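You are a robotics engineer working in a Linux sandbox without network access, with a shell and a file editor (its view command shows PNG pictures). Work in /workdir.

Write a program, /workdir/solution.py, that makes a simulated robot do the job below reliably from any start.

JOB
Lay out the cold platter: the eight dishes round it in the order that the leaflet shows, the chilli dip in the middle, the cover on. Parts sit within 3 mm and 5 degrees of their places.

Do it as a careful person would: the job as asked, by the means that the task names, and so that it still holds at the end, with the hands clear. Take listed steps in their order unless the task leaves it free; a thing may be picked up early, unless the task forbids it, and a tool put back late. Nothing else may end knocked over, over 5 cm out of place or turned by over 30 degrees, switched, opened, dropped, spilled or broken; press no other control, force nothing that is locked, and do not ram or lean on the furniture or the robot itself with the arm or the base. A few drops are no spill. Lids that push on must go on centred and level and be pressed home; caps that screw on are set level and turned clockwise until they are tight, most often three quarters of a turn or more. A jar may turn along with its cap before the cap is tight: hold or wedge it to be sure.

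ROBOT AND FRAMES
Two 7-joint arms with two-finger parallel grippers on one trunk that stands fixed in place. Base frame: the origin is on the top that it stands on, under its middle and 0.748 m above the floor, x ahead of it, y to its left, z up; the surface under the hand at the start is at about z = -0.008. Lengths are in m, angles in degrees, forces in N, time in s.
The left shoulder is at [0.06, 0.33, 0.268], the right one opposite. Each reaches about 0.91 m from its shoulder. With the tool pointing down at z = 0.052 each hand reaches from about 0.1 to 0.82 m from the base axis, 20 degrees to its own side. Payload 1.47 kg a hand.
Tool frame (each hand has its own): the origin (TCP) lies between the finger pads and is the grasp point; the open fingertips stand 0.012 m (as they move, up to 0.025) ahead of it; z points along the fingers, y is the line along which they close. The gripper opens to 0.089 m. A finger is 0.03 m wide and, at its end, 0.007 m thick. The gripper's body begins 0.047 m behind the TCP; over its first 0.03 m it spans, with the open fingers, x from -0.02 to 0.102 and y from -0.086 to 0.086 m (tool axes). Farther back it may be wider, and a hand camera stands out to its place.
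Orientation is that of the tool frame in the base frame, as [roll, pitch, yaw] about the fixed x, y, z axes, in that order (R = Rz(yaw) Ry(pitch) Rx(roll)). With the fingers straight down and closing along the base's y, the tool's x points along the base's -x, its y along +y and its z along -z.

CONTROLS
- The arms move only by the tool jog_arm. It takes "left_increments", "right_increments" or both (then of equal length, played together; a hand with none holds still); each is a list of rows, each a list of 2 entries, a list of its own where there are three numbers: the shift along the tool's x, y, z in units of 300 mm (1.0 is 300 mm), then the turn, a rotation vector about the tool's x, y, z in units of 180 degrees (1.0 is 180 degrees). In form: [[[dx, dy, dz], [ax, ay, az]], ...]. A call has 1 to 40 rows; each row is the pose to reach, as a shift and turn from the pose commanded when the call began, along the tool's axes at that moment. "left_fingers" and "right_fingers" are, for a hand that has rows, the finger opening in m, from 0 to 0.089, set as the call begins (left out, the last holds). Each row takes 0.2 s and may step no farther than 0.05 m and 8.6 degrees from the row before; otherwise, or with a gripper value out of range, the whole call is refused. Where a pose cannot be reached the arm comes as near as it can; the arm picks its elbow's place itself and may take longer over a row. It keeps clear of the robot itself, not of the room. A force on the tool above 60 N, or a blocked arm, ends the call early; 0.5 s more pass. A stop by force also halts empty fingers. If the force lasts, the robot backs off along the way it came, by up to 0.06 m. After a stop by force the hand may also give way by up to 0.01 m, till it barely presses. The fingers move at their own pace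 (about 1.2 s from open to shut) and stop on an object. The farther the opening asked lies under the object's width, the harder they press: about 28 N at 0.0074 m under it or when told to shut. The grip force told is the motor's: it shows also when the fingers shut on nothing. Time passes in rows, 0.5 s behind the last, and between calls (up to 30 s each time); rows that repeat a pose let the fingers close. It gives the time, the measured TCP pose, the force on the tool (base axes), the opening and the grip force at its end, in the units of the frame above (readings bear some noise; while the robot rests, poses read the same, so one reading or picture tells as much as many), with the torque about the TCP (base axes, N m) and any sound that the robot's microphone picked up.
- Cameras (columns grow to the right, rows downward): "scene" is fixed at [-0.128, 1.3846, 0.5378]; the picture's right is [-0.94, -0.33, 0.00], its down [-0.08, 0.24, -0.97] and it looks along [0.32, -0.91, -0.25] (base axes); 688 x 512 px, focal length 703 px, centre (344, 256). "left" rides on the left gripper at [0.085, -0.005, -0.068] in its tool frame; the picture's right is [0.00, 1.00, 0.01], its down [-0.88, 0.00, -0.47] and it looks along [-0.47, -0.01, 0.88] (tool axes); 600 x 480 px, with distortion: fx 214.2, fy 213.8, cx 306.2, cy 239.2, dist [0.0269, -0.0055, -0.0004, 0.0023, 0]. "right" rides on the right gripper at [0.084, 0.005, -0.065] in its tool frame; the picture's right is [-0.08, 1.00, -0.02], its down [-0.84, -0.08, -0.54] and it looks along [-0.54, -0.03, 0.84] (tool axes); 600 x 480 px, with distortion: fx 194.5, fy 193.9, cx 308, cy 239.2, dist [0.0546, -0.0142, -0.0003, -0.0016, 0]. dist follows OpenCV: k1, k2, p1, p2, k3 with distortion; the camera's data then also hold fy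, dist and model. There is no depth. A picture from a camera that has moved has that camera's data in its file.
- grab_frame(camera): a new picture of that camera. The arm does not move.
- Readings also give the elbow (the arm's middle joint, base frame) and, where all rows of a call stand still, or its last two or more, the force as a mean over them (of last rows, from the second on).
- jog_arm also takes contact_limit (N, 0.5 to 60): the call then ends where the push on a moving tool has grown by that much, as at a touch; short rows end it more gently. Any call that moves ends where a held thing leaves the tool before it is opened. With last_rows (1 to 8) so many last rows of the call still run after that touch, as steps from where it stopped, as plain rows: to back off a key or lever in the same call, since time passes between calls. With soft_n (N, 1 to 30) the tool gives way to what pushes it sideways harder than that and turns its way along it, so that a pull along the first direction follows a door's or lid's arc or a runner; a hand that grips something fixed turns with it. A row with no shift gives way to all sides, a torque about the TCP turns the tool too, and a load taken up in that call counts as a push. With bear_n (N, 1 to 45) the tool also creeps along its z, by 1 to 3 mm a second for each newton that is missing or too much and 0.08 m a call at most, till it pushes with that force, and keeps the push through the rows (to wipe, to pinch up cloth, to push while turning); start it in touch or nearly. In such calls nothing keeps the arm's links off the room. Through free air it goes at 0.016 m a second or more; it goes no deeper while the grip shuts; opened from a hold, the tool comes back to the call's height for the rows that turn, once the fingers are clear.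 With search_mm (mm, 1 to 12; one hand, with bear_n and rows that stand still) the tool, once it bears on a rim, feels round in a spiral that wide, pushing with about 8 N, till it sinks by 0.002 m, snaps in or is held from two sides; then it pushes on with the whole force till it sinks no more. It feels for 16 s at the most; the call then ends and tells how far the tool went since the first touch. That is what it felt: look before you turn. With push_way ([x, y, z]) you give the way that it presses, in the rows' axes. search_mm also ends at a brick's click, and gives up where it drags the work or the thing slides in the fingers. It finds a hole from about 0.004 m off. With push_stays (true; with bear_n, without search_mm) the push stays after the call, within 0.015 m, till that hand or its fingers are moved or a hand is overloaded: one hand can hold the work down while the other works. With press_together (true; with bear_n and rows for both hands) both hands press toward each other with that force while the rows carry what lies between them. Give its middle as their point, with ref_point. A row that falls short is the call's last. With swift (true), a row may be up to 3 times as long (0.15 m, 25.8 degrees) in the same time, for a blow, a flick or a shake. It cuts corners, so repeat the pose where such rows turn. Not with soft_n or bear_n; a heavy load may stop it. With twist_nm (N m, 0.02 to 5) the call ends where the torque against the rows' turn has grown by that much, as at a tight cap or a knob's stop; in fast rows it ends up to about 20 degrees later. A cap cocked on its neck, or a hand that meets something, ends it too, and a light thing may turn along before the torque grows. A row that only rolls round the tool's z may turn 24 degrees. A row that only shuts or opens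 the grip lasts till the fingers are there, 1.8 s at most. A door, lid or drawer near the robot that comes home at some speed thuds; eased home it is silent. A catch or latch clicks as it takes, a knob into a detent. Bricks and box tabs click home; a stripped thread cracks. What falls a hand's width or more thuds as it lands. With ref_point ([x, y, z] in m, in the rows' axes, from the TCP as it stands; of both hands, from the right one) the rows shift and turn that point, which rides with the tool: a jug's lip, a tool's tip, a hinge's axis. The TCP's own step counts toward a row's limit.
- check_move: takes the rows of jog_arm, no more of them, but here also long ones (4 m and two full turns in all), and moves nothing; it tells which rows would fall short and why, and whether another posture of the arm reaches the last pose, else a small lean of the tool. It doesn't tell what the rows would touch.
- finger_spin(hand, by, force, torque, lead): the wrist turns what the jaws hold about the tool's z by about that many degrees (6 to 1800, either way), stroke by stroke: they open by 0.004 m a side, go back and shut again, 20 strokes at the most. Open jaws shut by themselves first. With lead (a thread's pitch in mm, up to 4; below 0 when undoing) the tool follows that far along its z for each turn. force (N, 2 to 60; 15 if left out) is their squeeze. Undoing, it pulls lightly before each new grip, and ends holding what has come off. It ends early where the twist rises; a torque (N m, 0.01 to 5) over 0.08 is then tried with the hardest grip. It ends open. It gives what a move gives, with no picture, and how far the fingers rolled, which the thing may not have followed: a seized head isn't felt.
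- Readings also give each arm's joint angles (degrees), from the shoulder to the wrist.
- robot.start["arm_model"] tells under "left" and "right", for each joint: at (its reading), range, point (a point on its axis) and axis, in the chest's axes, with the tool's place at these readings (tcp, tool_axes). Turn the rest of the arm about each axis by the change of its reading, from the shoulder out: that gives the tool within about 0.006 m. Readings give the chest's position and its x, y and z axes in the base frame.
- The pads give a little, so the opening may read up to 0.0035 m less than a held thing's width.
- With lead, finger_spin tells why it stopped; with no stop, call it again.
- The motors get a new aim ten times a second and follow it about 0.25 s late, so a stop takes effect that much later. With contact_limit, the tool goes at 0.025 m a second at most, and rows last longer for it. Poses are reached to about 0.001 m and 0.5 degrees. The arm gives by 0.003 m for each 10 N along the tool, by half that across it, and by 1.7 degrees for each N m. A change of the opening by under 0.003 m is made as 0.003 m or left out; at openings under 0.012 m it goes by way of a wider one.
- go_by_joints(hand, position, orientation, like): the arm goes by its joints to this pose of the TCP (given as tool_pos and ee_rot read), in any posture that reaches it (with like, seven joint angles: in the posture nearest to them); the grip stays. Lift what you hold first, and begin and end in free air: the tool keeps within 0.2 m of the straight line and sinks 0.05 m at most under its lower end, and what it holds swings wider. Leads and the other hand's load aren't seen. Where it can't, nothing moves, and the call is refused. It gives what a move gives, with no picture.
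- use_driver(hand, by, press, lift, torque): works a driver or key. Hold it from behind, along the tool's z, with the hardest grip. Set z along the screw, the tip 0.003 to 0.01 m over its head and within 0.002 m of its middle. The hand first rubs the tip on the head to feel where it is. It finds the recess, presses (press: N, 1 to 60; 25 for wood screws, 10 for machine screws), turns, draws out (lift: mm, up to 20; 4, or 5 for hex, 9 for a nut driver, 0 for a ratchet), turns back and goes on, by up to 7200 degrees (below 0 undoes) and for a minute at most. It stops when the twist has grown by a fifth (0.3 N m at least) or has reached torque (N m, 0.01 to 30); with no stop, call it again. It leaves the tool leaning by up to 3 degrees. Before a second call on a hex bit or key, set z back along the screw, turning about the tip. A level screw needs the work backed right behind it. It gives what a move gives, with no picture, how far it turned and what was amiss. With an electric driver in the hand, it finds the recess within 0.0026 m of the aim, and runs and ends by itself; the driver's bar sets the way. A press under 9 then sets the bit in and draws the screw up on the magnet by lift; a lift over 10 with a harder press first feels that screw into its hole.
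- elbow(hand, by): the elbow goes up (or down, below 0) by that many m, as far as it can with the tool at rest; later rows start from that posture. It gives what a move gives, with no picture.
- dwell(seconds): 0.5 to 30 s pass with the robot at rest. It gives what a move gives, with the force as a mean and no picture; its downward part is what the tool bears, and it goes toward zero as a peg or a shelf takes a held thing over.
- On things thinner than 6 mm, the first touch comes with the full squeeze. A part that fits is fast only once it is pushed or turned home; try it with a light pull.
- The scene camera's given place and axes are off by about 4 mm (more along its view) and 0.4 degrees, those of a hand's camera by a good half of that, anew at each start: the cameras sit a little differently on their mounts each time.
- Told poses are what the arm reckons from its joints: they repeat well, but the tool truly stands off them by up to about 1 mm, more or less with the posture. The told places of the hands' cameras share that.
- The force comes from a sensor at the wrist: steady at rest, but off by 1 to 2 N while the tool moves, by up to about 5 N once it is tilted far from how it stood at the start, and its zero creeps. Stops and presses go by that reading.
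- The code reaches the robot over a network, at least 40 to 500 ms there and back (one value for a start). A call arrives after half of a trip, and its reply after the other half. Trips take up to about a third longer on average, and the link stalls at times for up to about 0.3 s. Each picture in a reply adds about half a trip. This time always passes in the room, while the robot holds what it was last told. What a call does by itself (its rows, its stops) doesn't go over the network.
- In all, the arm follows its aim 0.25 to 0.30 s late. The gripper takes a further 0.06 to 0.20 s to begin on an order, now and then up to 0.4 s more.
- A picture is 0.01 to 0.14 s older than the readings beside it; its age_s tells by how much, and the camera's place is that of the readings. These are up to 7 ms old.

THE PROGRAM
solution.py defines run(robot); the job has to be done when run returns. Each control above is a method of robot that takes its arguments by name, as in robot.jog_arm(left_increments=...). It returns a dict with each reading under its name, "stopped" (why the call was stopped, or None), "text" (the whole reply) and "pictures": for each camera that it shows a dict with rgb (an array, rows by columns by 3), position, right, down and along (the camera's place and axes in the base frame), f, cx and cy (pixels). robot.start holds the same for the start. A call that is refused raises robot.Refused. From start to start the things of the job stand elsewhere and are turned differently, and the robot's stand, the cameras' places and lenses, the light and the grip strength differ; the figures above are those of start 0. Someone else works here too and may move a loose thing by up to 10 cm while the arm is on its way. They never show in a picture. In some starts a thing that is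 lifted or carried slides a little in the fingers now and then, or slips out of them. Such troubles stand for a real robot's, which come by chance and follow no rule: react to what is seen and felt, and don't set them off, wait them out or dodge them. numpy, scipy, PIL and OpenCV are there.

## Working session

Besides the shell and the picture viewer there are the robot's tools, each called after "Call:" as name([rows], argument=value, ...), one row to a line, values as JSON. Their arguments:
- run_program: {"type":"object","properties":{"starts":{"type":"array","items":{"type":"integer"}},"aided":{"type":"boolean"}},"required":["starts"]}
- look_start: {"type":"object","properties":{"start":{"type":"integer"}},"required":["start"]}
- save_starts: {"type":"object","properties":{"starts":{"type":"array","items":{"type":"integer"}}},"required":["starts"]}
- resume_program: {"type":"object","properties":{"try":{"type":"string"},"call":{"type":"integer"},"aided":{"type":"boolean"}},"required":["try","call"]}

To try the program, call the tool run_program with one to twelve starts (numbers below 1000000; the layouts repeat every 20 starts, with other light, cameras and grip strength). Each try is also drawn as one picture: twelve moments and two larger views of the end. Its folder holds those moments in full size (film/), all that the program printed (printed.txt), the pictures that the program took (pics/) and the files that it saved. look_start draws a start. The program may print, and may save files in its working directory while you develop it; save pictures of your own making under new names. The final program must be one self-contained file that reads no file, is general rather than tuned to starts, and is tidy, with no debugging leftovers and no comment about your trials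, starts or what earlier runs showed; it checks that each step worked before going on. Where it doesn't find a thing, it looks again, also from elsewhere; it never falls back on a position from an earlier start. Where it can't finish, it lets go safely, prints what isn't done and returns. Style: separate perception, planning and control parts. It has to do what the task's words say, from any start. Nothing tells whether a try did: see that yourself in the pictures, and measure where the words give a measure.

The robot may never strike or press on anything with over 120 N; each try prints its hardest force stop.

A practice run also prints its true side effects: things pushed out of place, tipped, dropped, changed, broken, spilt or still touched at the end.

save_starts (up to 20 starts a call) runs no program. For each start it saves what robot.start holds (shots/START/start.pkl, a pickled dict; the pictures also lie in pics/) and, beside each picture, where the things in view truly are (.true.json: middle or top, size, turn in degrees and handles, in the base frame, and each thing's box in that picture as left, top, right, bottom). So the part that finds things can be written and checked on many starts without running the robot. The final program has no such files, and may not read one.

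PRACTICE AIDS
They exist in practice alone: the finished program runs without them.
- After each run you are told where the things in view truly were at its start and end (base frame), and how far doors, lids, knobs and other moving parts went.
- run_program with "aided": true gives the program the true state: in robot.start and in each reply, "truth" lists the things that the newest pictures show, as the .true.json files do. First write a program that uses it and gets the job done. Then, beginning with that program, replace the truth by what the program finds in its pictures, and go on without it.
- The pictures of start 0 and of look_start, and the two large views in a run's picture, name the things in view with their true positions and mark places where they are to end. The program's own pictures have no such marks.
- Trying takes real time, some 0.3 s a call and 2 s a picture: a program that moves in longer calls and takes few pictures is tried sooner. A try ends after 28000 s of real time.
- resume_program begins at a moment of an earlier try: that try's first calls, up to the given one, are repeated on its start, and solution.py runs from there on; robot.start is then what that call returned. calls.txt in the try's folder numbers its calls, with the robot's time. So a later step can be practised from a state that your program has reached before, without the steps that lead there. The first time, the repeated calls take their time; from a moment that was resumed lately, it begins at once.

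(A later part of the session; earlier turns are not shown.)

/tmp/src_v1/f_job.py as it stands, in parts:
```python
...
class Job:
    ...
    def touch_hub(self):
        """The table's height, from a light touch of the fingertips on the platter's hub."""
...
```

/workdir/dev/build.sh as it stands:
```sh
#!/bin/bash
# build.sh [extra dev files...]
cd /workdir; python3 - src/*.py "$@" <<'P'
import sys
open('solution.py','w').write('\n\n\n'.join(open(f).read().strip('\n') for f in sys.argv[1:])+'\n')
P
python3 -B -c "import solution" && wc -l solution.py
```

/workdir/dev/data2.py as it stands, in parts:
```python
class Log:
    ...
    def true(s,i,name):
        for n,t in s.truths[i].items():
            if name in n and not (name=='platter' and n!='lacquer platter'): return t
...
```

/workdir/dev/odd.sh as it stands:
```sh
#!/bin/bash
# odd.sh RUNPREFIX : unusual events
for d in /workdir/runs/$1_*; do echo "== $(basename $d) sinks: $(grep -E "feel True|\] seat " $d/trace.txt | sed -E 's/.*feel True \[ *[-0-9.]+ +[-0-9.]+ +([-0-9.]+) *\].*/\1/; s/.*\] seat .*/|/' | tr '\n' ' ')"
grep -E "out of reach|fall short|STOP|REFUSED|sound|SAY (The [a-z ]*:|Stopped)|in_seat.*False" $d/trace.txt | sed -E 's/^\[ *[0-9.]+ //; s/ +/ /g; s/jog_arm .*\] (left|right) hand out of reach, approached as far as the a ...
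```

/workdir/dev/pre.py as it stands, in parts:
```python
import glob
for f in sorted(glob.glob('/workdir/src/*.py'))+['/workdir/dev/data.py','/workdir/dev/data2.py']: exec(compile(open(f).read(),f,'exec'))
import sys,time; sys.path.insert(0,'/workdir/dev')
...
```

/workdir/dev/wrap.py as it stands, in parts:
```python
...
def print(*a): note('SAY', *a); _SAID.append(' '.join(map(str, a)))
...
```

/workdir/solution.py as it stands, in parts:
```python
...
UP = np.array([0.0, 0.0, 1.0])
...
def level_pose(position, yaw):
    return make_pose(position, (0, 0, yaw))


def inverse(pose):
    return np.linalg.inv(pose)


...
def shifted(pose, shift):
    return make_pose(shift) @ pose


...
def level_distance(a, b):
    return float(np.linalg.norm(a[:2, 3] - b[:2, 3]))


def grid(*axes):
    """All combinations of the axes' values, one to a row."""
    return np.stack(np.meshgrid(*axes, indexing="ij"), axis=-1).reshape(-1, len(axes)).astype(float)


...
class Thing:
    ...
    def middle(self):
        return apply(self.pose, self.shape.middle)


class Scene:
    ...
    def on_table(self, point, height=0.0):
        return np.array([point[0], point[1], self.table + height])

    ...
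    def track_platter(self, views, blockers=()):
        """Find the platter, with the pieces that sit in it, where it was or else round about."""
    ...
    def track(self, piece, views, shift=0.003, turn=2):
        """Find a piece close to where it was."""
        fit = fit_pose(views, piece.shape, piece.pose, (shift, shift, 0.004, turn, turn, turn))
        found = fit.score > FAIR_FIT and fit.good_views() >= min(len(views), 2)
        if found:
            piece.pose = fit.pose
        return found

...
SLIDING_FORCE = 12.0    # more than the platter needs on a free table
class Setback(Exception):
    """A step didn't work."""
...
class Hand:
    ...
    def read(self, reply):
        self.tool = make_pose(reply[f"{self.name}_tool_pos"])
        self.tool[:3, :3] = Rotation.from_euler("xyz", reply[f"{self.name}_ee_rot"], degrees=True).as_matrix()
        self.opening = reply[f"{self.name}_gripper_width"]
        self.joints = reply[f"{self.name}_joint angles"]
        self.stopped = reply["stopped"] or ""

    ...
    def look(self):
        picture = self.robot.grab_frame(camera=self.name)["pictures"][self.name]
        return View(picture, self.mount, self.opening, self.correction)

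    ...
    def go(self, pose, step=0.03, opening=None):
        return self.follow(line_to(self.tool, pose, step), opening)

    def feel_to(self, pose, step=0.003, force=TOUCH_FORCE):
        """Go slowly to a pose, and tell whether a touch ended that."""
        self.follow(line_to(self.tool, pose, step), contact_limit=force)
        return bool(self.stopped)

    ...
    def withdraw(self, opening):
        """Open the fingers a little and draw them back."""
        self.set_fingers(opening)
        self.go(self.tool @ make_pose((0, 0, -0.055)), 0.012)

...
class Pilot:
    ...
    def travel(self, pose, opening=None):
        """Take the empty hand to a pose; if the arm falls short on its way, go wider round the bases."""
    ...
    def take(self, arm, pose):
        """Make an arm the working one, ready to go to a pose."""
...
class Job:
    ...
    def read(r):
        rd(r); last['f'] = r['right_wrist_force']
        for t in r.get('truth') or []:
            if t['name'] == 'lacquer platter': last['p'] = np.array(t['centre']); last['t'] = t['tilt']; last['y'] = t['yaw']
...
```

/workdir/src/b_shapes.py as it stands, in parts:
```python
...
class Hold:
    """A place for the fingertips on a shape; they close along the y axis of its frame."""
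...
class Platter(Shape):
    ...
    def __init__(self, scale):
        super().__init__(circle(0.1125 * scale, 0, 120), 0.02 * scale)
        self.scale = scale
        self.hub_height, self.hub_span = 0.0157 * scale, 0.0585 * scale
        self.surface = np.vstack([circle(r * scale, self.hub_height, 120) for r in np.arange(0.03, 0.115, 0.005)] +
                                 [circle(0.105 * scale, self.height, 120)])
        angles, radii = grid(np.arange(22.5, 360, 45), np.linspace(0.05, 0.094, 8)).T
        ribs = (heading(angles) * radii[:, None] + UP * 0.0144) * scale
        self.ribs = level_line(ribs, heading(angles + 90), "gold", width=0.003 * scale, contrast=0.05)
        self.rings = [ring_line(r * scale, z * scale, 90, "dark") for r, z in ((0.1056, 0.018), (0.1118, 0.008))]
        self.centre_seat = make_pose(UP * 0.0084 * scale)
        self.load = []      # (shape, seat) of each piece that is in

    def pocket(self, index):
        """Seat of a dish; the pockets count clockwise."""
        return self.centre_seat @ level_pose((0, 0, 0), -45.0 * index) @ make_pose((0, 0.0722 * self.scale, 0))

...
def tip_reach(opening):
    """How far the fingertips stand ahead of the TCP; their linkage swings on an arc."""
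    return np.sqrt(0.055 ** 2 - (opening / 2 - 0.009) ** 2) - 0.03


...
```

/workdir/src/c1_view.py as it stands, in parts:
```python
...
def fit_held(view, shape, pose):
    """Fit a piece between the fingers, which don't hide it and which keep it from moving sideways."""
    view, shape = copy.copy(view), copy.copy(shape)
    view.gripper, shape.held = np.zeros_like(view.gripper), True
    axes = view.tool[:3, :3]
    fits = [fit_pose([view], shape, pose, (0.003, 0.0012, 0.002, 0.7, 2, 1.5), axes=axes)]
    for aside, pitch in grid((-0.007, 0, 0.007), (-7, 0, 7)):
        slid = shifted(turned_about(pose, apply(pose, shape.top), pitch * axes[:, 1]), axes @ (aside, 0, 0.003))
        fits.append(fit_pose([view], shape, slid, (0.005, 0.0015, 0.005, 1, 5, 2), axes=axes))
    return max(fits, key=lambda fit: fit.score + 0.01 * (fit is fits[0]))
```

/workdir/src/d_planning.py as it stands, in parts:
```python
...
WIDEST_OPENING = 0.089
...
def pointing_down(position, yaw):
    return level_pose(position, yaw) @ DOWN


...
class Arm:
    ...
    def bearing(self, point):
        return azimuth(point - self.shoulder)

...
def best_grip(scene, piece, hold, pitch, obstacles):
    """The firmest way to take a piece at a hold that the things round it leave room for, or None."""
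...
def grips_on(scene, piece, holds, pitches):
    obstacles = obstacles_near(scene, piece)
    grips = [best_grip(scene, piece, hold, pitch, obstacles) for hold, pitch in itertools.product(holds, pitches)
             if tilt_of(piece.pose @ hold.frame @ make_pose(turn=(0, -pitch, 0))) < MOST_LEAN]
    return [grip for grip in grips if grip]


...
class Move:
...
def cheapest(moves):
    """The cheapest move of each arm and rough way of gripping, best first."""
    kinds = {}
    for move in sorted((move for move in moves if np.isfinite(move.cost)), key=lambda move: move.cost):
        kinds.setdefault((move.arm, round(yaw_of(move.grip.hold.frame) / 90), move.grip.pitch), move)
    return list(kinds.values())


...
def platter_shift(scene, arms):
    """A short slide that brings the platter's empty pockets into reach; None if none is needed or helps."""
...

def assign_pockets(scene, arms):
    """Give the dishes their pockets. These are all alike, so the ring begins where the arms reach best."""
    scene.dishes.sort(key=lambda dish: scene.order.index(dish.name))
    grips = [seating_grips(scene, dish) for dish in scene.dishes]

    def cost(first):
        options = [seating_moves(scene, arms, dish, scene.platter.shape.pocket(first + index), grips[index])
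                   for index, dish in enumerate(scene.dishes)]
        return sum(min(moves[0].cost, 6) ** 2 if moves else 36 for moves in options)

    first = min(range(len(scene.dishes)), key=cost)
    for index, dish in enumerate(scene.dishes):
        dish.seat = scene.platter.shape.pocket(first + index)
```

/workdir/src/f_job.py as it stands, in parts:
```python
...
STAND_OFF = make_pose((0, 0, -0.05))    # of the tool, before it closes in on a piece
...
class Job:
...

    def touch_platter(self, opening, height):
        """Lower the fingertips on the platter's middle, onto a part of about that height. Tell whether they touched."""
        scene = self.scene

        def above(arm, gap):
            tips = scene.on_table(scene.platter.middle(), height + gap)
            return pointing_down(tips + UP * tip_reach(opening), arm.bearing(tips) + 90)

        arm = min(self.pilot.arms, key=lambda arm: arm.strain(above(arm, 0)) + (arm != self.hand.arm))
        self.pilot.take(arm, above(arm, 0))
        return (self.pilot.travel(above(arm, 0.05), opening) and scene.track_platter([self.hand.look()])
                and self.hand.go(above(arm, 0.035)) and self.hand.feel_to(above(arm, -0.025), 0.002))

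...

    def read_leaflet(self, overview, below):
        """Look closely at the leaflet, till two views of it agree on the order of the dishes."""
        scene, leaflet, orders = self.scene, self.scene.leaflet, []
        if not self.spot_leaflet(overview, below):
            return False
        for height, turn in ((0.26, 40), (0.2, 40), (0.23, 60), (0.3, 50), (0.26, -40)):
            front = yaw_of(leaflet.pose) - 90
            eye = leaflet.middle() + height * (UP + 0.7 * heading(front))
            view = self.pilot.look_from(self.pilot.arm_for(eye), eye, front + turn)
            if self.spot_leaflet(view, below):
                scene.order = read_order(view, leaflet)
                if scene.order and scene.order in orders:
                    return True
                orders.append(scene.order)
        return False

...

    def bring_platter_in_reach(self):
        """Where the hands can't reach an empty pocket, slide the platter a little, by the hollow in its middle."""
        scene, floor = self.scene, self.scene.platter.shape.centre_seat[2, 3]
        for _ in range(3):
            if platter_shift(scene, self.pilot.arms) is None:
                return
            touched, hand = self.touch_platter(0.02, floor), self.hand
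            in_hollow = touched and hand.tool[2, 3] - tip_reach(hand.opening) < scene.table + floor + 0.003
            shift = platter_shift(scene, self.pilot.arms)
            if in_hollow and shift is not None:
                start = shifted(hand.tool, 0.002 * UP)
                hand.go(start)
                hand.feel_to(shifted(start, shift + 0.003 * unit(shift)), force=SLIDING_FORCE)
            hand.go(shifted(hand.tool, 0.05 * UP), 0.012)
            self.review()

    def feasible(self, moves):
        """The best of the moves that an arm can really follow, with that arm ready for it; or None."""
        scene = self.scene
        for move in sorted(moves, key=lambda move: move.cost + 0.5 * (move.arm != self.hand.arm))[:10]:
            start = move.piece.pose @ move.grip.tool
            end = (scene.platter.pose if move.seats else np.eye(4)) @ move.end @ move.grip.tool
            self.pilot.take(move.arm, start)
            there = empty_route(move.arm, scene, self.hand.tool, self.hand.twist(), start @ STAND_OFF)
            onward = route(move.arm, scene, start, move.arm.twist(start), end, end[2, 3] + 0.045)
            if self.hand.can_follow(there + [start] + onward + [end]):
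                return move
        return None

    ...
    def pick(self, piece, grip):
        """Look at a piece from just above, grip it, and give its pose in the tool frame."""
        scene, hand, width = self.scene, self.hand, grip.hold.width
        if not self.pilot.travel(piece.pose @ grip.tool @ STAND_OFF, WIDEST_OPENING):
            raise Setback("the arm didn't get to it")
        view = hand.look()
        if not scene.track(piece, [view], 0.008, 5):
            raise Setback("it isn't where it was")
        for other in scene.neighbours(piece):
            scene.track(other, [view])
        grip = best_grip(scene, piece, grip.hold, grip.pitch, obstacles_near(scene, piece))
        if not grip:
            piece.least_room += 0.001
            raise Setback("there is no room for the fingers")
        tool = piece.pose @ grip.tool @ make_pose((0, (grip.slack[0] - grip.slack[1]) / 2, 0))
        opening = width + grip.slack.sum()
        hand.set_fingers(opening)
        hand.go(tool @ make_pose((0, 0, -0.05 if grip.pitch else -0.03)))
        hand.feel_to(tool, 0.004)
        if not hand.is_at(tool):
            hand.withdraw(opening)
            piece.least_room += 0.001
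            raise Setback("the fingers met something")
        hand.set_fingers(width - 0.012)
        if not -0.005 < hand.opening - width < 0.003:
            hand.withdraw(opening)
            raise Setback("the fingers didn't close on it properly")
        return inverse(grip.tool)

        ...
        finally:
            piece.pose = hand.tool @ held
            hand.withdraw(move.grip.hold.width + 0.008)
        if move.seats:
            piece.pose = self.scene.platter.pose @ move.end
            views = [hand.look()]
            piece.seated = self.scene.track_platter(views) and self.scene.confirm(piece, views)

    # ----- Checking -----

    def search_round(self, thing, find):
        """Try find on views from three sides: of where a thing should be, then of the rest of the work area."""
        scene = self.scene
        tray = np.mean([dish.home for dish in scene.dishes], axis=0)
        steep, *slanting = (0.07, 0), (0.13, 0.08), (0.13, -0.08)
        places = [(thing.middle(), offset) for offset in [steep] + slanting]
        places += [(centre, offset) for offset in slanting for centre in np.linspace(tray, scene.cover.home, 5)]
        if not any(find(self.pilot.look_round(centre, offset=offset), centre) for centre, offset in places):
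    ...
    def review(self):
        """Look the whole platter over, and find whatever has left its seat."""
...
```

```bash
cd /workdir && cp -r src /tmp/src_before && cat > /tmp/e.py <<'E'
import sys; sys.path.insert(0,'/workdir/dev')
def edit(p,a,b):
    s=open(p).read(); assert s.count(a)==1,(p,a[:40],s.count(a)); open(p,'w').write(s.replace(a,b))
def between(p,a,b,new):
    s=open(p).read(); i=s.index(a); j=s.index(b,i); open(p,'w').write(s[:i]+new+s[j:])
edit('src/c1_view.py','''    """Fit a piece between the fingers, which don't hide it and which keep it from moving sideways."""
''','''    """Fit a piece between the fingers, which don't hide it. It counts as having slid only if that fits far better."""
''')
edit('src/c1_view.py','fit.score + 0.01 * (fit is fits[0])','fit.score + 0.05 * (fit is fits[0])')
edit('src/b_shapes.py','''        self.load = []      # (shape, seat) of each piece that is in
''','''        self.load = []      # (shape, seat) of each piece that is in
        self.holds = [Hold(self.pocket(index) @ level_pose((0, 0.032 * scale, 0.002), yaw), 0.005, False)
                      for index, yaw in grid(range(8), (0, 180))]
''')
edit('src/d_planning.py','''def assign_pockets(''','''def sliding_moves(scene, arms):
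    """Moves that slide the platter by its rim, till its empty pockets are in reach."""
    platter, shift = scene.platter, platter_shift(scene, arms)
    if shift is None:
        return []
    moves, end = [], shifted(platter.pose, shift)
    for grip, arm in itertools.product(grips_on(scene, platter, platter.shape.holds, [0]), arms):
        strain = arm.strain(platter.pose @ grip.tool) + arm.strain(end @ grip.tool)
        moves.append(Move(platter, arm, grip, end, False, grip.cost + strain))
    return cheapest(moves)


def assign_pockets(''')
between('src/f_job.py','    def touch_platter(','    def read_leaflet(','''    def touch_hub(self):
        """Lower the fingertips onto the platter's hub, and tell whether they touched."""
        scene, platter = self.scene, self.scene.platter

        def above(arm, gap):
            tips = scene.on_table(platter.middle(), platter.shape.hub_height + gap)
            return pointing_down(tips + UP * tip_reach(platter.shape.hub_span), arm.bearing(tips) + 90)

        arm = min(self.pilot.arms, key=lambda arm: arm.strain(above(arm, 0)) + (arm != self.hand.arm))
        self.pilot.take(arm, above(arm, 0))
        return (self.pilot.travel(above(arm, 0.05), platter.shape.hub_span) and scene.track_platter([self.hand.look()])
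                and self.hand.go(above(arm, 0.035)) and self.hand.feel_to(above(arm, -0.025), 0.002))

    def platter_has_stayed(self):
        """Look at the platter, and tell whether it is where it was."""
        before = self.scene.platter.pose
        return self.scene.track_platter([self.hand.look()]) and level_distance(before, self.scene.platter.pose) < 0.005

    def feel_table(self):
        """The table's height, from a light touch on the platter's hub."""
        for _ in range(4):
            touched = self.touch_hub()
            table = self.hand.tool[2, 3] - tip_reach(self.hand.opening) - self.scene.platter.shape.hub_height
            self.hand.go(shifted(self.hand.tool, 0.05 * UP))
            if self.platter_has_stayed() and touched:
                return table
        raise Setback("the platter's height can't be felt")

''')
between('src/f_job.py','    def bring_platter_in_reach(','    def feasible(','')
edit('src/f_job.py','''            scene.track(other, [view])
        grip = best_grip(''','''            scene.track(other, [view])
        return self.grasp(piece, grip)

    def grasp(self, piece, grip):
        """Close in on a piece that has just been seen, grip it, and give its pose in the tool frame."""
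        scene, hand, width = self.scene, self.hand, grip.hold.width
        grip = best_grip(''')
edit('src/f_job.py','''        """Look at a piece from just above, grip it, and give its pose in the tool frame."""
        scene, hand, width = self.scene, self.hand, grip.hold.width
''','''        """Look at a piece and its neighbours from just above, and grasp it."""
        scene = self.scene
''')
edit('src/f_job.py','''            raise Setback("the arm didn't get to it")
        view = hand.look()''','''            raise Setback("the arm didn't get to it")
        view = self.hand.look()''')
edit('src/f_job.py','''    # ----- Checking -----
''','''    def bring_platter_in_reach(self):
        """Where the hands can't reach an empty pocket, take the platter by its rim and slide it a little."""
        platter = self.scene.platter
        for _ in range(3):
            move = self.feasible(sliding_moves(self.scene, self.pilot.arms))
            if not move:
                return
            arrived = self.pilot.travel(platter.pose @ move.grip.tool @ STAND_OFF, WIDEST_OPENING)
            if arrived and self.platter_has_stayed():
                held = self.grasp(platter, move.grip)
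                try:
                    self.hand.feel_to(move.end @ inverse(held), force=SLIDING_FORCE)
                finally:
                    self.hand.withdraw(move.grip.hold.width + 0.012)
            self.review()

    # ----- Checking -----
''')
E
python3 /tmp/e.py && dev/build.sh && python3 dev/lint.py | grep -v undefined; awk 'length>120' solution.py; dev/build.sh dev/wrap.py; dev/tr.sh 14144 134 156 170 | grep -E "choose|track |feel|SAY|pick"; cat > /tmp/a.py <<'E'
exec(open('/workdir/dev/pre.py').read())
L=Log(14144)
for i in range(134,143): print(i,L.log[i][0],L.log[i][2].get('left_gripper_width'),L.log[i][2].get('left_tool_pos'),L.true(i,'fungus')['centre'])
E
python3 /tmp/a.py
```

```text
1819 solution.py
local unused scan_lines eye
local unused lines eye
1922 solution.py
#134] choose_move [black fungus:<[312.7 164.3 0.7] y74.7 t0.5> true[0.312, 0.166, 0.017] 74.0 t0] -> Move(black fungus,left,seats=True,cost=0.4,Grip(0,p0,[3.776 6. ],0.2)
#136] track black fungus:<[312.7 164.3 0.7] y74.7 t0.5> true[0.312, 0.166, 0.017] 74.0 t0 -> Fit(0.74,1,<[312.8 165.4 0.8] y74.4 t0.4>)
#139] feel False [-0.1 0. -0.4] [ 29. -7. 5. 163. 1. 24. 107.]
#142] SAY The black fungus: the fingers didn't close on it properly; looking again.
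134 check_move None None [0.312, 0.166, 0.017]
135 jog_arm 0.0885 [0.312, 0.1653, 0.0877] [0.312, 0.166, 0.017]
136 grab_frame None None [0.312, 0.166, 0.017]
137 jog_arm 0.0703 [0.3119, 0.1654, 0.0875] [0.312, 0.166, 0.017]
138 jog_arm 0.0703 [0.3119, 0.1651, 0.0677] [0.34, 0.205, 0.017]
139 jog_arm 0.0703 [0.3117, 0.1655, 0.0371] [0.34, 0.205, 0.017]
140 jog_arm 0.0484 [0.3117, 0.1653, 0.0371] [0.34, 0.205, 0.017]
141 jog_arm 0.0703 [0.3117, 0.1653, 0.0371] [0.34, 0.205, 0.017]
142 jog_arm 0.0703 [0.3116, 0.1651, 0.092] [0.34, 0.205, 0.017]
```

Call:
run_program(starts=[4092,4112], aided=true)

```text
start 4092: the program ran to its end; ended at 535 s after 254 calls; force stops 0; side effects: none; picture: runs/026_start4092/film.png
truly, at the start (base frame, m): lacquer platter middle [0.305, -0.284, 0.005], turned -71.0 degrees; roast pork dish middle [0.455, 0.125, 0.013], turned -118.0 degrees; cucumber dish middle [0.266, -0.065, 0.013], turned -130.0 degrees; tofu dish middle [0.376, 0.112, 0.013], turned -60.0 degrees; carrot dish middle [0.275, 0.056, 0.013], turned -34.0 degrees; black fungus dish middle [0.442, -0.003, 0.013], turned 169.0 degrees; pickled radish dish middle [0.444, -0.082, 0.013], turned -134.0 degrees; peanut dish middle [0.351, -0.055, 0.013], turned -30.0 degrees; red cabbage dish middle [0.303, 0.135, 0.013], turned 14.0 degrees; chilli dip pot middle [0.373, 0.024, 0.017], turned 55.0 degrees; platter cover middle [0.209, -0.622, 0.032], turned -147.0 degrees; cold platter leaflet middle [0.552, -0.521, 0.127], turned -98.0 degrees; brown tray middle [0.364, 0.025, 0.001], turned -97.0 degrees
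truly, at the end (base frame, m): lacquer platter middle [0.343, -0.273, 0.005], turned -72.0 degrees; roast pork dish middle [0.319, -0.202, 0.018], turned 18.0 degrees; cucumber dish middle [0.376, -0.207, 0.018], turned -27.0 degrees; tofu dish middle [0.414, -0.251, 0.018], turned -71.0 degrees; carrot dish middle [0.409, -0.306, 0.018], turned -117.0 degrees; black fungus dish middle [0.367, -0.344, 0.018], turned -161.0 degrees; pickled radish dish middle [0.31, -0.34, 0.018], turned 153.0 degrees; peanut dish middle [0.273, -0.296, 0.018], turned 108.0 degrees; red cabbage dish middle [0.277, -0.24, 0.018], turned 63.0 degrees; chilli dip pot middle [0.342, -0.274, 0.021], turned 28.0 degrees; platter cover middle [0.343, -0.274, 0.04], turned -65.0 degrees
OK [1.4 1.  0.4] clock 535 calls 254 cpu 24 platter is laid out and covered.

start 4112: the program ran to its end; ended at 484 s after 259 calls; force stops 0; side effects: none; picture: runs/026_start4112/film.png
truly, at the start (base frame, m): lacquer platter middle [0.305, -0.284, 0.005], turned -71.0 degrees; roast pork dish middle [0.455, 0.125, 0.013], turned -118.0 degrees; cucumber dish middle [0.266, -0.065, 0.013], turned -130.0 degrees; tofu dish middle [0.376, 0.112, 0.013], turned -60.0 degrees; carrot dish middle [0.275, 0.056, 0.013], turned -34.0 degrees; black fungus dish middle [0.442, -0.003, 0.013], turned 169.0 degrees; pickled radish dish middle [0.444, -0.082, 0.013], turned -134.0 degrees; peanut dish middle [0.351, -0.055, 0.013], turned -30.0 degrees; red cabbage dish middle [0.303, 0.135, 0.013], turned 14.0 degrees; chilli dip pot middle [0.373, 0.024, 0.017], turned 55.0 degrees; platter cover middle [0.209, -0.622, 0.032], turned -147.0 degrees; cold platter leaflet middle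 [0.552, -0.521, 0.127], turned -98.0 degrees; brown tray middle [0.364, 0.025, 0.001], turned -97.0 degrees
truly, at the end (base frame, m): lacquer platter middle [0.346, -0.272, 0.005], turned -72.0 degrees; roast pork dish middle [0.323, -0.201, 0.018], turned 17.0 degrees; cucumber dish middle [0.38, -0.206, 0.018], turned -27.0 degrees; tofu dish middle [0.417, -0.25, 0.018], turned -72.0 degrees; carrot dish middle [0.412, -0.306, 0.018], turned -117.0 degrees; black fungus dish middle [0.369, -0.343, 0.018], turned -162.0 degrees; pickled radish dish middle [0.312, -0.338, 0.018], turned 153.0 degrees; peanut dish middle [0.275, -0.294, 0.018], turned 108.0 degrees; red cabbage dish middle [0.28, -0.238, 0.018], turned 63.0 degrees; chilli dip pot middle [0.346, -0.272, 0.021], turned 28.0 degrees; platter cover middle [0.346, -0.272, 0.04], turned -69.0 degrees
OK [1.1 1.  0.4] clock 484 calls 259 cpu 24 platter is laid out and covered.
```

```bash
cd /workdir && dev/odd.sh 026 100 | grep -v check_move | cut -c1-150; dev/build.sh && grep -nE "truth|pickle|open\(|import |TODO|debug|start [0-9]" solution.py; md5sum solution.py
```

```text
== 026_start4092 sinks: 17.9 4.4 | 4.7 | 4.7 | 4.6 | 5.1 | 4.8 | 8.8 5. | 7.7 7.6 7.6 | 6.7 | 6. | 
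== 026_start4112 sinks: 21.1 4.9 | 4.7 | 8.2 7.7 4.2 | 5.2 | 9.3 5.6 | 10.1 9.7 5.8 | 8.8 4.7 | 9.7 9.6 5.1 | 6.5 | 6.4 | 
1819 solution.py
7:import contextlib
8:import copy
9:import itertools
10:from dataclasses import dataclass, replace
12:import cv2
13:import numpy as np
14:from scipy.optimize import least_squares, linear_sum_assignment
15:from scipy.spatial import ConvexHull
16:from scipy.spatial.transform import Rotation
727:    "carrot": (1.00, 0.55, 0.27), "black fungus": (0.22, 0.20, 0.18), "pickled radish": (0.90, 0.78, 0.20),
888ba676a51f114f40c89f5c3c0dae25  solution.py
```

Call:
run_program(starts=[70113,81234,92355,130476,241597,352618,463739,574840,685952,796068])

```text
start 70113: the program ran to its end; ended at 486 s after 283 calls; force stops 0; side effects: none; picture: runs/027_start70113/film.png
truly, at the start (base frame, m): lacquer platter middle [0.371, -0.123, 0.01], turned -124.0 degrees; roast pork dish middle [0.408, 0.288, 0.019], turned 92.0 degrees; cucumber dish middle [0.331, 0.097, 0.019], turned -94.0 degrees; tofu dish middle [0.242, 0.207, 0.019], turned -133.0 degrees; carrot dish middle [0.41, 0.186, 0.019], turned -25.0 degrees; black fungus dish middle [0.243, 0.095, 0.019], turned -140.0 degrees; pickled radish dish middle [0.231, 0.297, 0.019], turned -133.0 degrees; peanut dish middle [0.409, 0.094, 0.019], turned -7.0 degrees; red cabbage dish middle [0.327, 0.287, 0.019], turned -7.0 degrees; chilli dip pot middle [0.33, 0.188, 0.022], turned 17.0 degrees; platter cover middle [0.342, -0.47, 0.037], turned 172.0 degrees; cold platter leaflet middle [0.662, -0.275, 0.132], turned -81.0 degrees; brown tray middle [0.324, 0.198, 0.006], turned -86.0 degrees
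truly, at the end (base frame, m): lacquer platter middle [0.286, -0.11, 0.01], turned -125.0 degrees; roast pork dish middle [0.358, -0.097, 0.023], turned -80.0 degrees; cucumber dish middle [0.346, -0.152, 0.023], turned -125.0 degrees; tofu dish middle [0.3, -0.182, 0.023], turned -170.0 degrees; carrot dish middle [0.245, -0.17, 0.023], turned 146.0 degrees; black fungus dish middle [0.214, -0.124, 0.023], turned 101.0 degrees; pickled radish dish middle [0.226, -0.069, 0.023], turned 56.0 degrees; peanut dish middle [0.274, -0.038, 0.023], turned 10.0 degrees; red cabbage dish middle [0.329, -0.05, 0.023], turned -34.0 degrees; chilli dip pot middle [0.287, -0.11, 0.026], turned -33.0 degrees; platter cover middle [0.287, -0.11, 0.045], turned -103.0 degrees
Clockwise on the leaflet: roast pork, cucumber, tofu, carrot, black fungus, pickled radish, peanut, red cabbage
The platter is laid out and covered.

start 81234: the program ran to its end; ended at 421 s after 245 calls; force stops 0; side effects: none; picture: runs/027_start81234/film.png
truly, at the start (base frame, m): lacquer platter middle [0.309, -0.053, 0.005], turned 50.0 degrees; roast pork dish middle [0.299, 0.417, 0.013], turned -143.0 degrees; cucumber dish middle [0.38, 0.406, 0.013], turned -54.0 degrees; tofu dish middle [0.382, 0.224, 0.013], turned -85.0 degrees; carrot dish middle [0.479, 0.303, 0.013], turned 40.0 degrees; black fungus dish middle [0.47, 0.218, 0.013], turned 131.0 degrees; pickled radish dish middle [0.312, 0.326, 0.013], turned -174.0 degrees; peanut dish middle [0.466, 0.41, 0.013], turned 14.0 degrees; red cabbage dish middle [0.305, 0.234, 0.013], turned -106.0 degrees; chilli dip pot middle [0.4, 0.313, 0.017], turned -7.0 degrees; platter cover middle [0.286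, -0.376, 0.031], turned 170.0 degrees; brown tray middle [0.388, 0.309, 0.002], turned -91.0 degrees; cold platter leaflet middle [0.566, -0.316, 0.128], turned -102.0 degrees; catch bowl middle [0.533, 0.485, -0.118], turned -97.0 degrees; blue tray middle [0.455, 0.435, -0.137], turned -97.0 degrees; cross frame middle [0.403, 0.486, -0.129], turned -97.0 degrees
truly, at the end (base frame, m): lacquer platter middle [0.309, -0.053, 0.005], turned 50.0 degrees; roast pork dish middle [0.239, -0.06, 0.017], turned 95.0 degrees; cucumber dish middle [0.256, -0.008, 0.017], turned 50.0 degrees; tofu dish middle [0.304, 0.017, 0.017], turned 5.0 degrees; carrot dish middle [0.354, 0.0, 0.017], turned -40.0 degrees; black fungus dish middle [0.379, -0.046, 0.017], turned -85.0 degrees; pickled radish dish middle [0.363, -0.097, 0.017], turned -130.0 degrees; peanut dish middle [0.316, -0.123, 0.017], turned -175.0 degrees; red cabbage dish middle [0.265, -0.107, 0.017], turned 141.0 degrees; chilli dip pot middle [0.309, -0.053, 0.021], turned -47.0 degrees; platter cover middle [0.309, -0.054, 0.038], turned -122.0 degrees; red mooncake box right front ear middle [-0.026, -0.511, -0.143], turned to -0.0 degrees (shut 90.0, open 0.0)
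truly, parts that move: red mooncake box left front ear turns from 90 (shut) to 0 (open) degrees: -0 at the start, -0 to -0 on the way, -0 at the end; red mooncake box right front ear turns from 90 (shut) to 0 (open) degrees: -0 at the start, -0 to -0 on the way, -0 at the end; red mooncake box front wall turns from 90 (shut) to 0 (open) degrees: -0 at the start, -0 to -0 on the way, -0 at the end
Clockwise on the leaflet: roast pork, cucumber, tofu, carrot, black fungus, pickled radish, peanut, red cabbage
The platter is laid out and covered.

start 92355: the program ran to its end; ended at 503 s after 244 calls; force stops 0; side effects: none; picture: runs/027_start92355/film.png
truly, at the start (base frame, m): lacquer platter middle [0.34, -0.081, 0.002], turned -147.0 degrees; roast pork dish middle [0.261, 0.338, 0.01], turned -110.0 degrees; cucumber dish middle [0.299, 0.145, 0.01], turned -14.0 degrees; tofu dish middle [0.44, 0.369, 0.01], turned 36.0 degrees; carrot dish middle [0.341, 0.351, 0.01], turned -75.0 degrees; black fungus dish middle [0.384, 0.164, 0.01], turned 2.0 degrees; pickled radish dish middle [0.466, 0.168, 0.01], turned 62.0 degrees; peanut dish middle [0.453, 0.267, 0.01], turned -126.0 degrees; red cabbage dish middle [0.289, 0.236, 0.01], turned -127.0 degrees; chilli dip pot middle [0.376, 0.265, 0.014], turned -4.0 degrees; platter cover middle [0.326, -0.423, 0.029], turned 82.0 degrees; brown tray middle [0.37, 0.256, -0.002], turned -82.0 degrees; cold platter leaflet middle [0.628, -0.393, 0.124], turned -81.0 degrees
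truly, at the end (base frame, m): lacquer platter middle [0.34, -0.081, 0.002], turned -147.0 degrees; roast pork dish middle [0.278, -0.122, 0.015], turned 123.0 degrees; cucumber dish middle [0.267, -0.065, 0.015], turned 78.0 degrees; tofu dish middle [0.301, -0.019, 0.015], turned 33.0 degrees; carrot dish middle [0.357, -0.008, 0.015], turned -12.0 degrees; black fungus dish middle [0.403, -0.041, 0.015], turned -57.0 degrees; pickled radish dish middle [0.413, -0.098, 0.015], turned -102.0 degrees; peanut dish middle [0.381, -0.143, 0.015], turned -147.0 degrees; red cabbage dish middle [0.325, -0.154, 0.015], turned 168.0 degrees; chilli dip pot middle [0.34, -0.081, 0.018], turned -47.0 degrees; platter cover middle [0.34, -0.081, 0.037], turned 130.0 degrees
Clockwise on the leaflet: roast pork, cucumber, tofu, carrot, black fungus, pickled radish, peanut, red cabbage
The platter is laid out and covered.

start 130476: the program ran to its end; ended at 478 s after 268 calls; force stops 0; side effects: none; picture: runs/027_start130476/film.png
truly, at the start (base frame, m): lacquer platter middle [0.332, -0.229, 0.009], turned -120.0 degrees; roast pork dish middle [0.274, 0.148, 0.017], turned -103.0 degrees; cucumber dish middle [0.273, 0.23, 0.017], turned -174.0 degrees; tofu dish middle [0.263, 0.03, 0.017], turned 90.0 degrees; carrot dish middle [0.354, 0.035, 0.017], turned 21.0 degrees; black fungus dish middle [0.428, 0.007, 0.017], turned -65.0 degrees; pickled radish dish middle [0.424, 0.113, 0.017], turned 60.0 degrees; peanut dish middle [0.437, 0.218, 0.017], turned -128.0 degrees; red cabbage dish middle [0.355, 0.223, 0.017], turned -128.0 degrees; chilli dip pot middle [0.337, 0.108, 0.021], turned -22.0 degrees; platter cover middle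 [0.23, -0.555, 0.035], turned -65.0 degrees; cold platter leaflet middle [0.604, -0.399, 0.131], turned -93.0 degrees; brown tray middle [0.352, 0.126, 0.005], turned -94.0 degrees
truly, at the end (base frame, m): lacquer platter middle [0.334, -0.228, 0.009], turned -119.0 degrees; roast pork dish middle [0.299, -0.291, 0.022], turned 151.0 degrees; cucumber dish middle [0.264, -0.248, 0.022], turned 106.0 degrees; tofu dish middle [0.271, -0.192, 0.022], turned 61.0 degrees; carrot dish middle [0.314, -0.158, 0.022], turned 15.0 degrees; black fungus dish middle [0.369, -0.165, 0.022], turned -29.0 degrees; pickled radish dish middle [0.404, -0.209, 0.022], turned -74.0 degrees; peanut dish middle [0.397, -0.263, 0.022], turned -120.0 degrees; red cabbage dish middle [0.353, -0.298, 0.022], turned -164.0 degrees; chilli dip pot middle [0.333, -0.228, 0.025], turned -66.0 degrees; platter cover middle [0.334, -0.228, 0.044], turned -5.0 degrees
Clockwise on the leaflet: roast pork, cucumber, tofu, carrot, black fungus, pickled radish, peanut, red cabbage
The platter is laid out and covered.

start 241597: the program ran to its end; ended at 506 s after 279 calls; force stops 0; side effects: none; picture: runs/027_start241597/film.png
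truly, at the start (base frame, m): lacquer platter middle [0.32, -0.052, 0.006], turned 2.0 degrees; roast pork dish middle [0.314, 0.251, 0.014], turned 163.0 degrees; cucumber dish middle [0.39, 0.352, 0.014], turned 25.0 degrees; tofu dish middle [0.468, 0.257, 0.014], turned -105.0 degrees; carrot dish middle [0.49, 0.328, 0.014], turned 70.0 degrees; black fungus dish middle [0.298, 0.345, 0.014], turned 79.0 degrees; pickled radish dish middle [0.477, 0.139, 0.014], turned 149.0 degrees; peanut dish middle [0.382, 0.149, 0.014], turned -82.0 degrees; red cabbage dish middle [0.3, 0.154, 0.014], turned -134.0 degrees; chilli dip pot middle [0.384, 0.235, 0.017], turned 85.0 degrees; platter cover middle [0.283, -0.403, 0.032], turned 68.0 degrees; brown tray middle [0.389, 0.247, 0.002], turned -94.0 degrees; cold platter leaflet middle [0.588, -0.38, 0.128], turned -92.0 degrees
truly, at the end (base frame, m): lacquer platter middle [0.32, -0.052, 0.006], turned 2.0 degrees; roast pork dish middle [0.248, -0.055, 0.018], turned 92.0 degrees; cucumber dish middle [0.268, -0.002, 0.018], turned 47.0 degrees; tofu dish middle [0.318, 0.02, 0.018], turned 2.0 degrees; carrot dish middle [0.369, 0.001, 0.018], turned -43.0 degrees; black fungus dish middle [0.392, -0.05, 0.018], turned -88.0 degrees; pickled radish dish middle [0.373, -0.101, 0.018], turned -133.0 degrees; peanut dish middle [0.323, -0.123, 0.018], turned -179.0 degrees; red cabbage dish middle [0.272, -0.104, 0.018], turned 137.0 degrees; chilli dip pot middle [0.32, -0.051, 0.022], turned 73.0 degrees; platter cover middle [0.319, -0.052, 0.04], turned 130.0 degrees
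Clockwise on the leaflet: roast pork, cucumber, tofu, carrot, black fungus, pickled radish, peanut, red cabbage
The cover: the fingers didn't close on it properly; looking again.
The platter is laid out and covered.

start 352618: the program ran to its end; ended at 591 s after 308 calls; force stops 0; side effects: none; picture: runs/027_start352618/film.png
truly, at the start (base frame, m): lacquer platter middle [0.372, -0.18, 0.007], turned 157.0 degrees; roast pork dish middle [0.26, 0.04, 0.015], turned -115.0 degrees; cucumber dish middle [0.192, 0.209, 0.015], turned 38.0 degrees; tofu dish middle [0.112, 0.175, 0.015], turned -57.0 degrees; carrot dish middle [0.281, 0.153, 0.015], turned 34.0 degrees; black fungus dish middle [0.254, 0.238, 0.015], turned -123.0 degrees; pickled radish dish middle [0.135, 0.106, 0.015], turned 158.0 degrees; peanut dish middle [0.18, 0.014, 0.015], turned -18.0 degrees; red cabbage dish middle [0.344, 0.071, 0.015], turned 100.0 degrees; chilli dip pot middle [0.208, 0.121, 0.018], turned -62.0 degrees; platter cover middle [0.549, -0.511, 0.032], turned 111.0 degrees; cold platter leaflet middle [0.736, -0.189, 0.13], turned -58.0 degrees; brown tray middle [0.218, 0.129, 0.004], turned -64.0 degrees
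truly, at the end (base frame, m): lacquer platter middle [0.372, -0.18, 0.007], turned 157.0 degrees; roast pork dish middle [0.348, -0.117, 0.019], turned 22.0 degrees; cucumber dish middle [0.4, -0.118, 0.019], turned -24.0 degrees; tofu dish middle [0.436, -0.155, 0.019], turned -68.0 degrees; carrot dish middle [0.435, -0.207, 0.019], turned -114.0 degrees; black fungus dish middle [0.398, -0.243, 0.019], turned -159.0 degrees; pickled radish dish middle [0.346, -0.243, 0.019], turned 157.0 degrees; peanut dish middle [0.309, -0.205, 0.019], turned 112.0 degrees; red cabbage dish middle [0.31, -0.153, 0.019], turned 66.0 degrees; chilli dip pot middle [0.373, -0.18, 0.022], turned -116.0 degrees; platter cover middle [0.373, -0.18, 0.039], turned 147.0 degrees
Clockwise on the leaflet: roast pork, cucumber, tofu, carrot, black fungus, pickled radish, peanut, red cabbage
The platter is laid out and covered.

start 463739: the program ran to its end; ended at 662 s after 336 calls; force stops 0; side effects: none; picture: runs/027_start463739/film.png
truly, at the start (base frame, m): lacquer platter middle [0.36, -0.068, 0.007], turned -129.0 degrees; roast pork dish middle [0.507, 0.138, 0.016], turned 66.0 degrees; cucumber dish middle [0.348, 0.256, 0.016], turned 164.0 degrees; tofu dish middle [0.426, 0.332, 0.016], turned -147.0 degrees; carrot dish middle [0.336, 0.179, 0.016], turned 81.0 degrees; black fungus dish middle [0.413, 0.151, 0.016], turned -64.0 degrees; pickled radish dish middle [0.519, 0.331, 0.016], turned -132.0 degrees; peanut dish middle [0.36, 0.367, 0.016], turned 70.0 degrees; red cabbage dish middle [0.512, 0.237, 0.016], turned -51.0 degrees; chilli dip pot middle [0.44, 0.247, 0.019], turned -14.0 degrees; platter cover middle [0.259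, -0.416, 0.034], turned 82.0 degrees; brown tray middle [0.433, 0.256, 0.004], turned -96.0 degrees; cold platter leaflet middle [0.592, -0.36, 0.13], turned -98.0 degrees
truly, at the end (base frame, m): lacquer platter middle [0.362, -0.068, 0.007], turned -128.0 degrees; roast pork dish middle [0.419, -0.112, 0.02], turned -128.0 degrees; cucumber dish middle [0.371, -0.14, 0.02], turned -173.0 degrees; tofu dish middle [0.317, -0.124, 0.02], turned 142.0 degrees; carrot dish middle [0.291, -0.077, 0.02], turned 98.0 degrees; black fungus dish middle [0.306, -0.023, 0.02], turned 52.0 degrees; pickled radish dish middle [0.354, 0.004, 0.02], turned 7.0 degrees; peanut dish middle [0.406, -0.012, 0.02], turned -39.0 degrees; red cabbage dish middle [0.433, -0.06, 0.02], turned -83.0 degrees; chilli dip pot middle [0.362, -0.068, 0.023], turned -38.0 degrees; platter cover middle [0.362, -0.068, 0.042], turned 163.0 degrees
Clockwise on the leaflet: roast pork, cucumber, tofu, carrot, black fungus, pickled radish, peanut, red cabbage
The tofu: it doesn't sink into its seat; looking again.
The platter is laid out and covered.

start 574840: the program ran to its end; ended at 446 s after 256 calls; force stops 0; side effects: none; picture: runs/027_start574840/film.png
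truly, at the start (base frame, m): lacquer platter middle [0.315, -0.247, 0.002], turned -90.0 degrees; roast pork dish middle [0.362, 0.14, 0.011], turned 78.0 degrees; cucumber dish middle [0.274, 0.059, 0.011], turned 33.0 degrees; tofu dish middle [0.463, 0.108, 0.011], turned 166.0 degrees; carrot dish middle [0.291, 0.152, 0.011], turned 140.0 degrees; black fungus dish middle [0.251, -0.033, 0.011], turned -106.0 degrees; pickled radish dish middle [0.433, 0.027, 0.011], turned -174.0 degrees; peanut dish middle [0.34, -0.055, 0.011], turned -146.0 degrees; red cabbage dish middle [0.419, -0.08, 0.011], turned 75.0 degrees; chilli dip pot middle [0.343, 0.062, 0.014], turned -61.0 degrees; platter cover middle [0.243, -0.542, 0.029], turned -153.0 degrees; cold platter leaflet middle [0.52, -0.56, 0.124], turned -99.0 degrees; brown tray middle [0.357, 0.042, -0.002], turned -100.0 degrees
truly, at the end (base frame, m): lacquer platter middle [0.315, -0.247, 0.002], turned -90.0 degrees; roast pork dish middle [0.316, -0.172, 0.015], turned 0.0 degrees; cucumber dish middle [0.368, -0.194, 0.015], turned -44.0 degrees; tofu dish middle [0.39, -0.247, 0.015], turned -90.0 degrees; carrot dish middle [0.368, -0.298, 0.015], turned -135.0 degrees; black fungus dish middle [0.315, -0.321, 0.015], turned -180.0 degrees; pickled radish dish middle [0.264, -0.299, 0.015], turned 135.0 degrees; peanut dish middle [0.242, -0.247, 0.015], turned 90.0 degrees; red cabbage dish middle [0.263, -0.194, 0.015], turned 45.0 degrees; chilli dip pot middle [0.315, -0.247, 0.018], turned -122.0 degrees; platter cover middle [0.316, -0.246, 0.037], turned -108.0 degrees; red mooncake box middle [0.04, -0.692, -0.147], turned -97.0 degrees; red mooncake box left side middle [0.052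, -0.595, -0.147], turned to 0.0 degrees (shut 90.0, open 0.0); red mooncake box right back ear middle [0.105, -0.797, -0.147], turned to 0.0 degrees (shut 90.0, open 0.0); red mooncake box right lid wing middle [0.181, -0.796, -0.147], turned to 0.0 degrees (shut 90.0, open 0.0); red mooncake box right side middle [0.029, -0.788, -0.147], turned to 0.0 degrees (shut 90.0, open 0.0)
truly, parts that move: red mooncake box right lid wing turns from 90 (shut) to 0 (open) degrees: 0 at the start, 0 to 0 on the way, 0 at the end; red mooncake box left side turns from 90 (shut) to 0 (open) degrees: 0 at the start, 0 to 0 on the way, 0 at the end; red mooncake box right back ear turns from 90 (shut) to 0 (open) degrees: 0 at the start, 0 to 0 on the way, 0 at the end; red mooncake box right side turns from 90 (shut) to 0 (open) degrees: 0 at the start, 0 to 0 on the way, 0 at the end; red mooncake box front wall turns from 90 (shut) to 0 (open) degrees: -0 at the start, -0 to -0 on the way, -0 at the end
Clockwise on the leaflet: roast pork, cucumber, tofu, carrot, black fungus, pickled radish, peanut, red cabbage
The roast pork: it slipped out of the fingers; looking again.
The platter is laid out and covered.

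start 685952: the program ran to its end; ended at 518 s after 243 calls; force stops 0; side effects: none; picture: runs/027_start685952/film.png
truly, at the start (base frame, m): lacquer platter middle [0.305, -0.284, 0.005], turned -71.0 degrees; roast pork dish middle [0.455, 0.125, 0.013], turned -118.0 degrees; cucumber dish middle [0.266, -0.065, 0.013], turned -130.0 degrees; tofu dish middle [0.376, 0.112, 0.013], turned -60.0 degrees; carrot dish middle [0.275, 0.056, 0.013], turned -34.0 degrees; black fungus dish middle [0.442, -0.003, 0.013], turned 169.0 degrees; pickled radish dish middle [0.444, -0.082, 0.013], turned -134.0 degrees; peanut dish middle [0.351, -0.055, 0.013], turned -30.0 degrees; red cabbage dish middle [0.303, 0.135, 0.013], turned 14.0 degrees; chilli dip pot middle [0.373, 0.024, 0.017], turned 55.0 degrees; platter cover middle [0.209, -0.622, 0.032], turned -147.0 degrees; brown tray middle [0.364, 0.025, 0.001], turned -97.0 degrees; cold platter leaflet middle [0.552, -0.521, 0.127], turned -98.0 degrees
truly, at the end (base frame, m): lacquer platter middle [0.343, -0.272, 0.005], turned -72.0 degrees; roast pork dish middle [0.32, -0.201, 0.018], turned 18.0 degrees; cucumber dish middle [0.376, -0.207, 0.018], turned -27.0 degrees; tofu dish middle [0.414, -0.249, 0.018], turned -72.0 degrees; carrot dish middle [0.409, -0.306, 0.018], turned -116.0 degrees; black fungus dish middle [0.366, -0.343, 0.018], turned -162.0 degrees; pickled radish dish middle [0.31, -0.338, 0.018], turned 153.0 degrees; peanut dish middle [0.271, -0.294, 0.018], turned 108.0 degrees; red cabbage dish middle [0.277, -0.238, 0.018], turned 63.0 degrees; chilli dip pot middle [0.343, -0.272, 0.021], turned 28.0 degrees; platter cover middle [0.343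, -0.272, 0.04], turned -68.0 degrees
Clockwise on the leaflet: roast pork, cucumber, tofu, carrot, black fungus, pickled radish, peanut, red cabbage
The platter is laid out and covered.

start 796068: the program ran to its end; ended at 516 s after 233 calls; force stops 0; side effects: none; picture: runs/027_start796068/film.png
truly, at the start (base frame, m): lacquer platter middle [0.362, -0.182, 0.0], turned 68.0 degrees; roast pork dish middle [0.221, 0.037, 0.008], turned -48.0 degrees; cucumber dish middle [0.367, 0.245, 0.008], turned -16.0 degrees; tofu dish middle [0.401, 0.061, 0.008], turned 168.0 degrees; carrot dish middle [0.302, 0.046, 0.008], turned 97.0 degrees; black fungus dish middle [0.208, 0.217, 0.008], turned -143.0 degrees; pickled radish dish middle [0.295, 0.235, 0.008], turned -80.0 degrees; peanut dish middle [0.229, 0.127, 0.008], turned -156.0 degrees; red cabbage dish middle [0.38, 0.162, 0.008], turned -166.0 degrees; chilli dip pot middle [0.314, 0.116, 0.011], turned 0.0 degrees; platter cover middle [0.393, -0.515, 0.025], turned 107.0 degrees; brown tray middle [0.301, 0.131, -0.004], turned -84.0 degrees; cold platter leaflet middle [0.67, -0.349, 0.123], turned -77.0 degrees
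truly, at the end (base frame, m): lacquer platter middle [0.363, -0.182, 0.0], turned 68.0 degrees; roast pork dish middle [0.39, -0.118, 0.012], turned -22.0 degrees; cucumber dish middle [0.427, -0.155, 0.012], turned -67.0 degrees; tofu dish middle [0.427, -0.207, 0.012], turned -112.0 degrees; carrot dish middle [0.39, -0.245, 0.012], turned -157.0 degrees; black fungus dish middle [0.338, -0.245, 0.012], turned 158.0 degrees; pickled radish dish middle [0.301, -0.208, 0.012], turned 113.0 degrees; peanut dish middle [0.3, -0.156, 0.012], turned 68.0 degrees; red cabbage dish middle [0.336, -0.118, 0.012], turned 23.0 degrees; chilli dip pot middle [0.363, -0.182, 0.015], turned -37.0 degrees; platter cover middle [0.364, -0.182, 0.033], turned 161.0 degrees
Clockwise on the leaflet: roast pork, cucumber, tofu, carrot, black fungus, pickled radish, peanut, red cabbage
The platter is laid out and covered.
```

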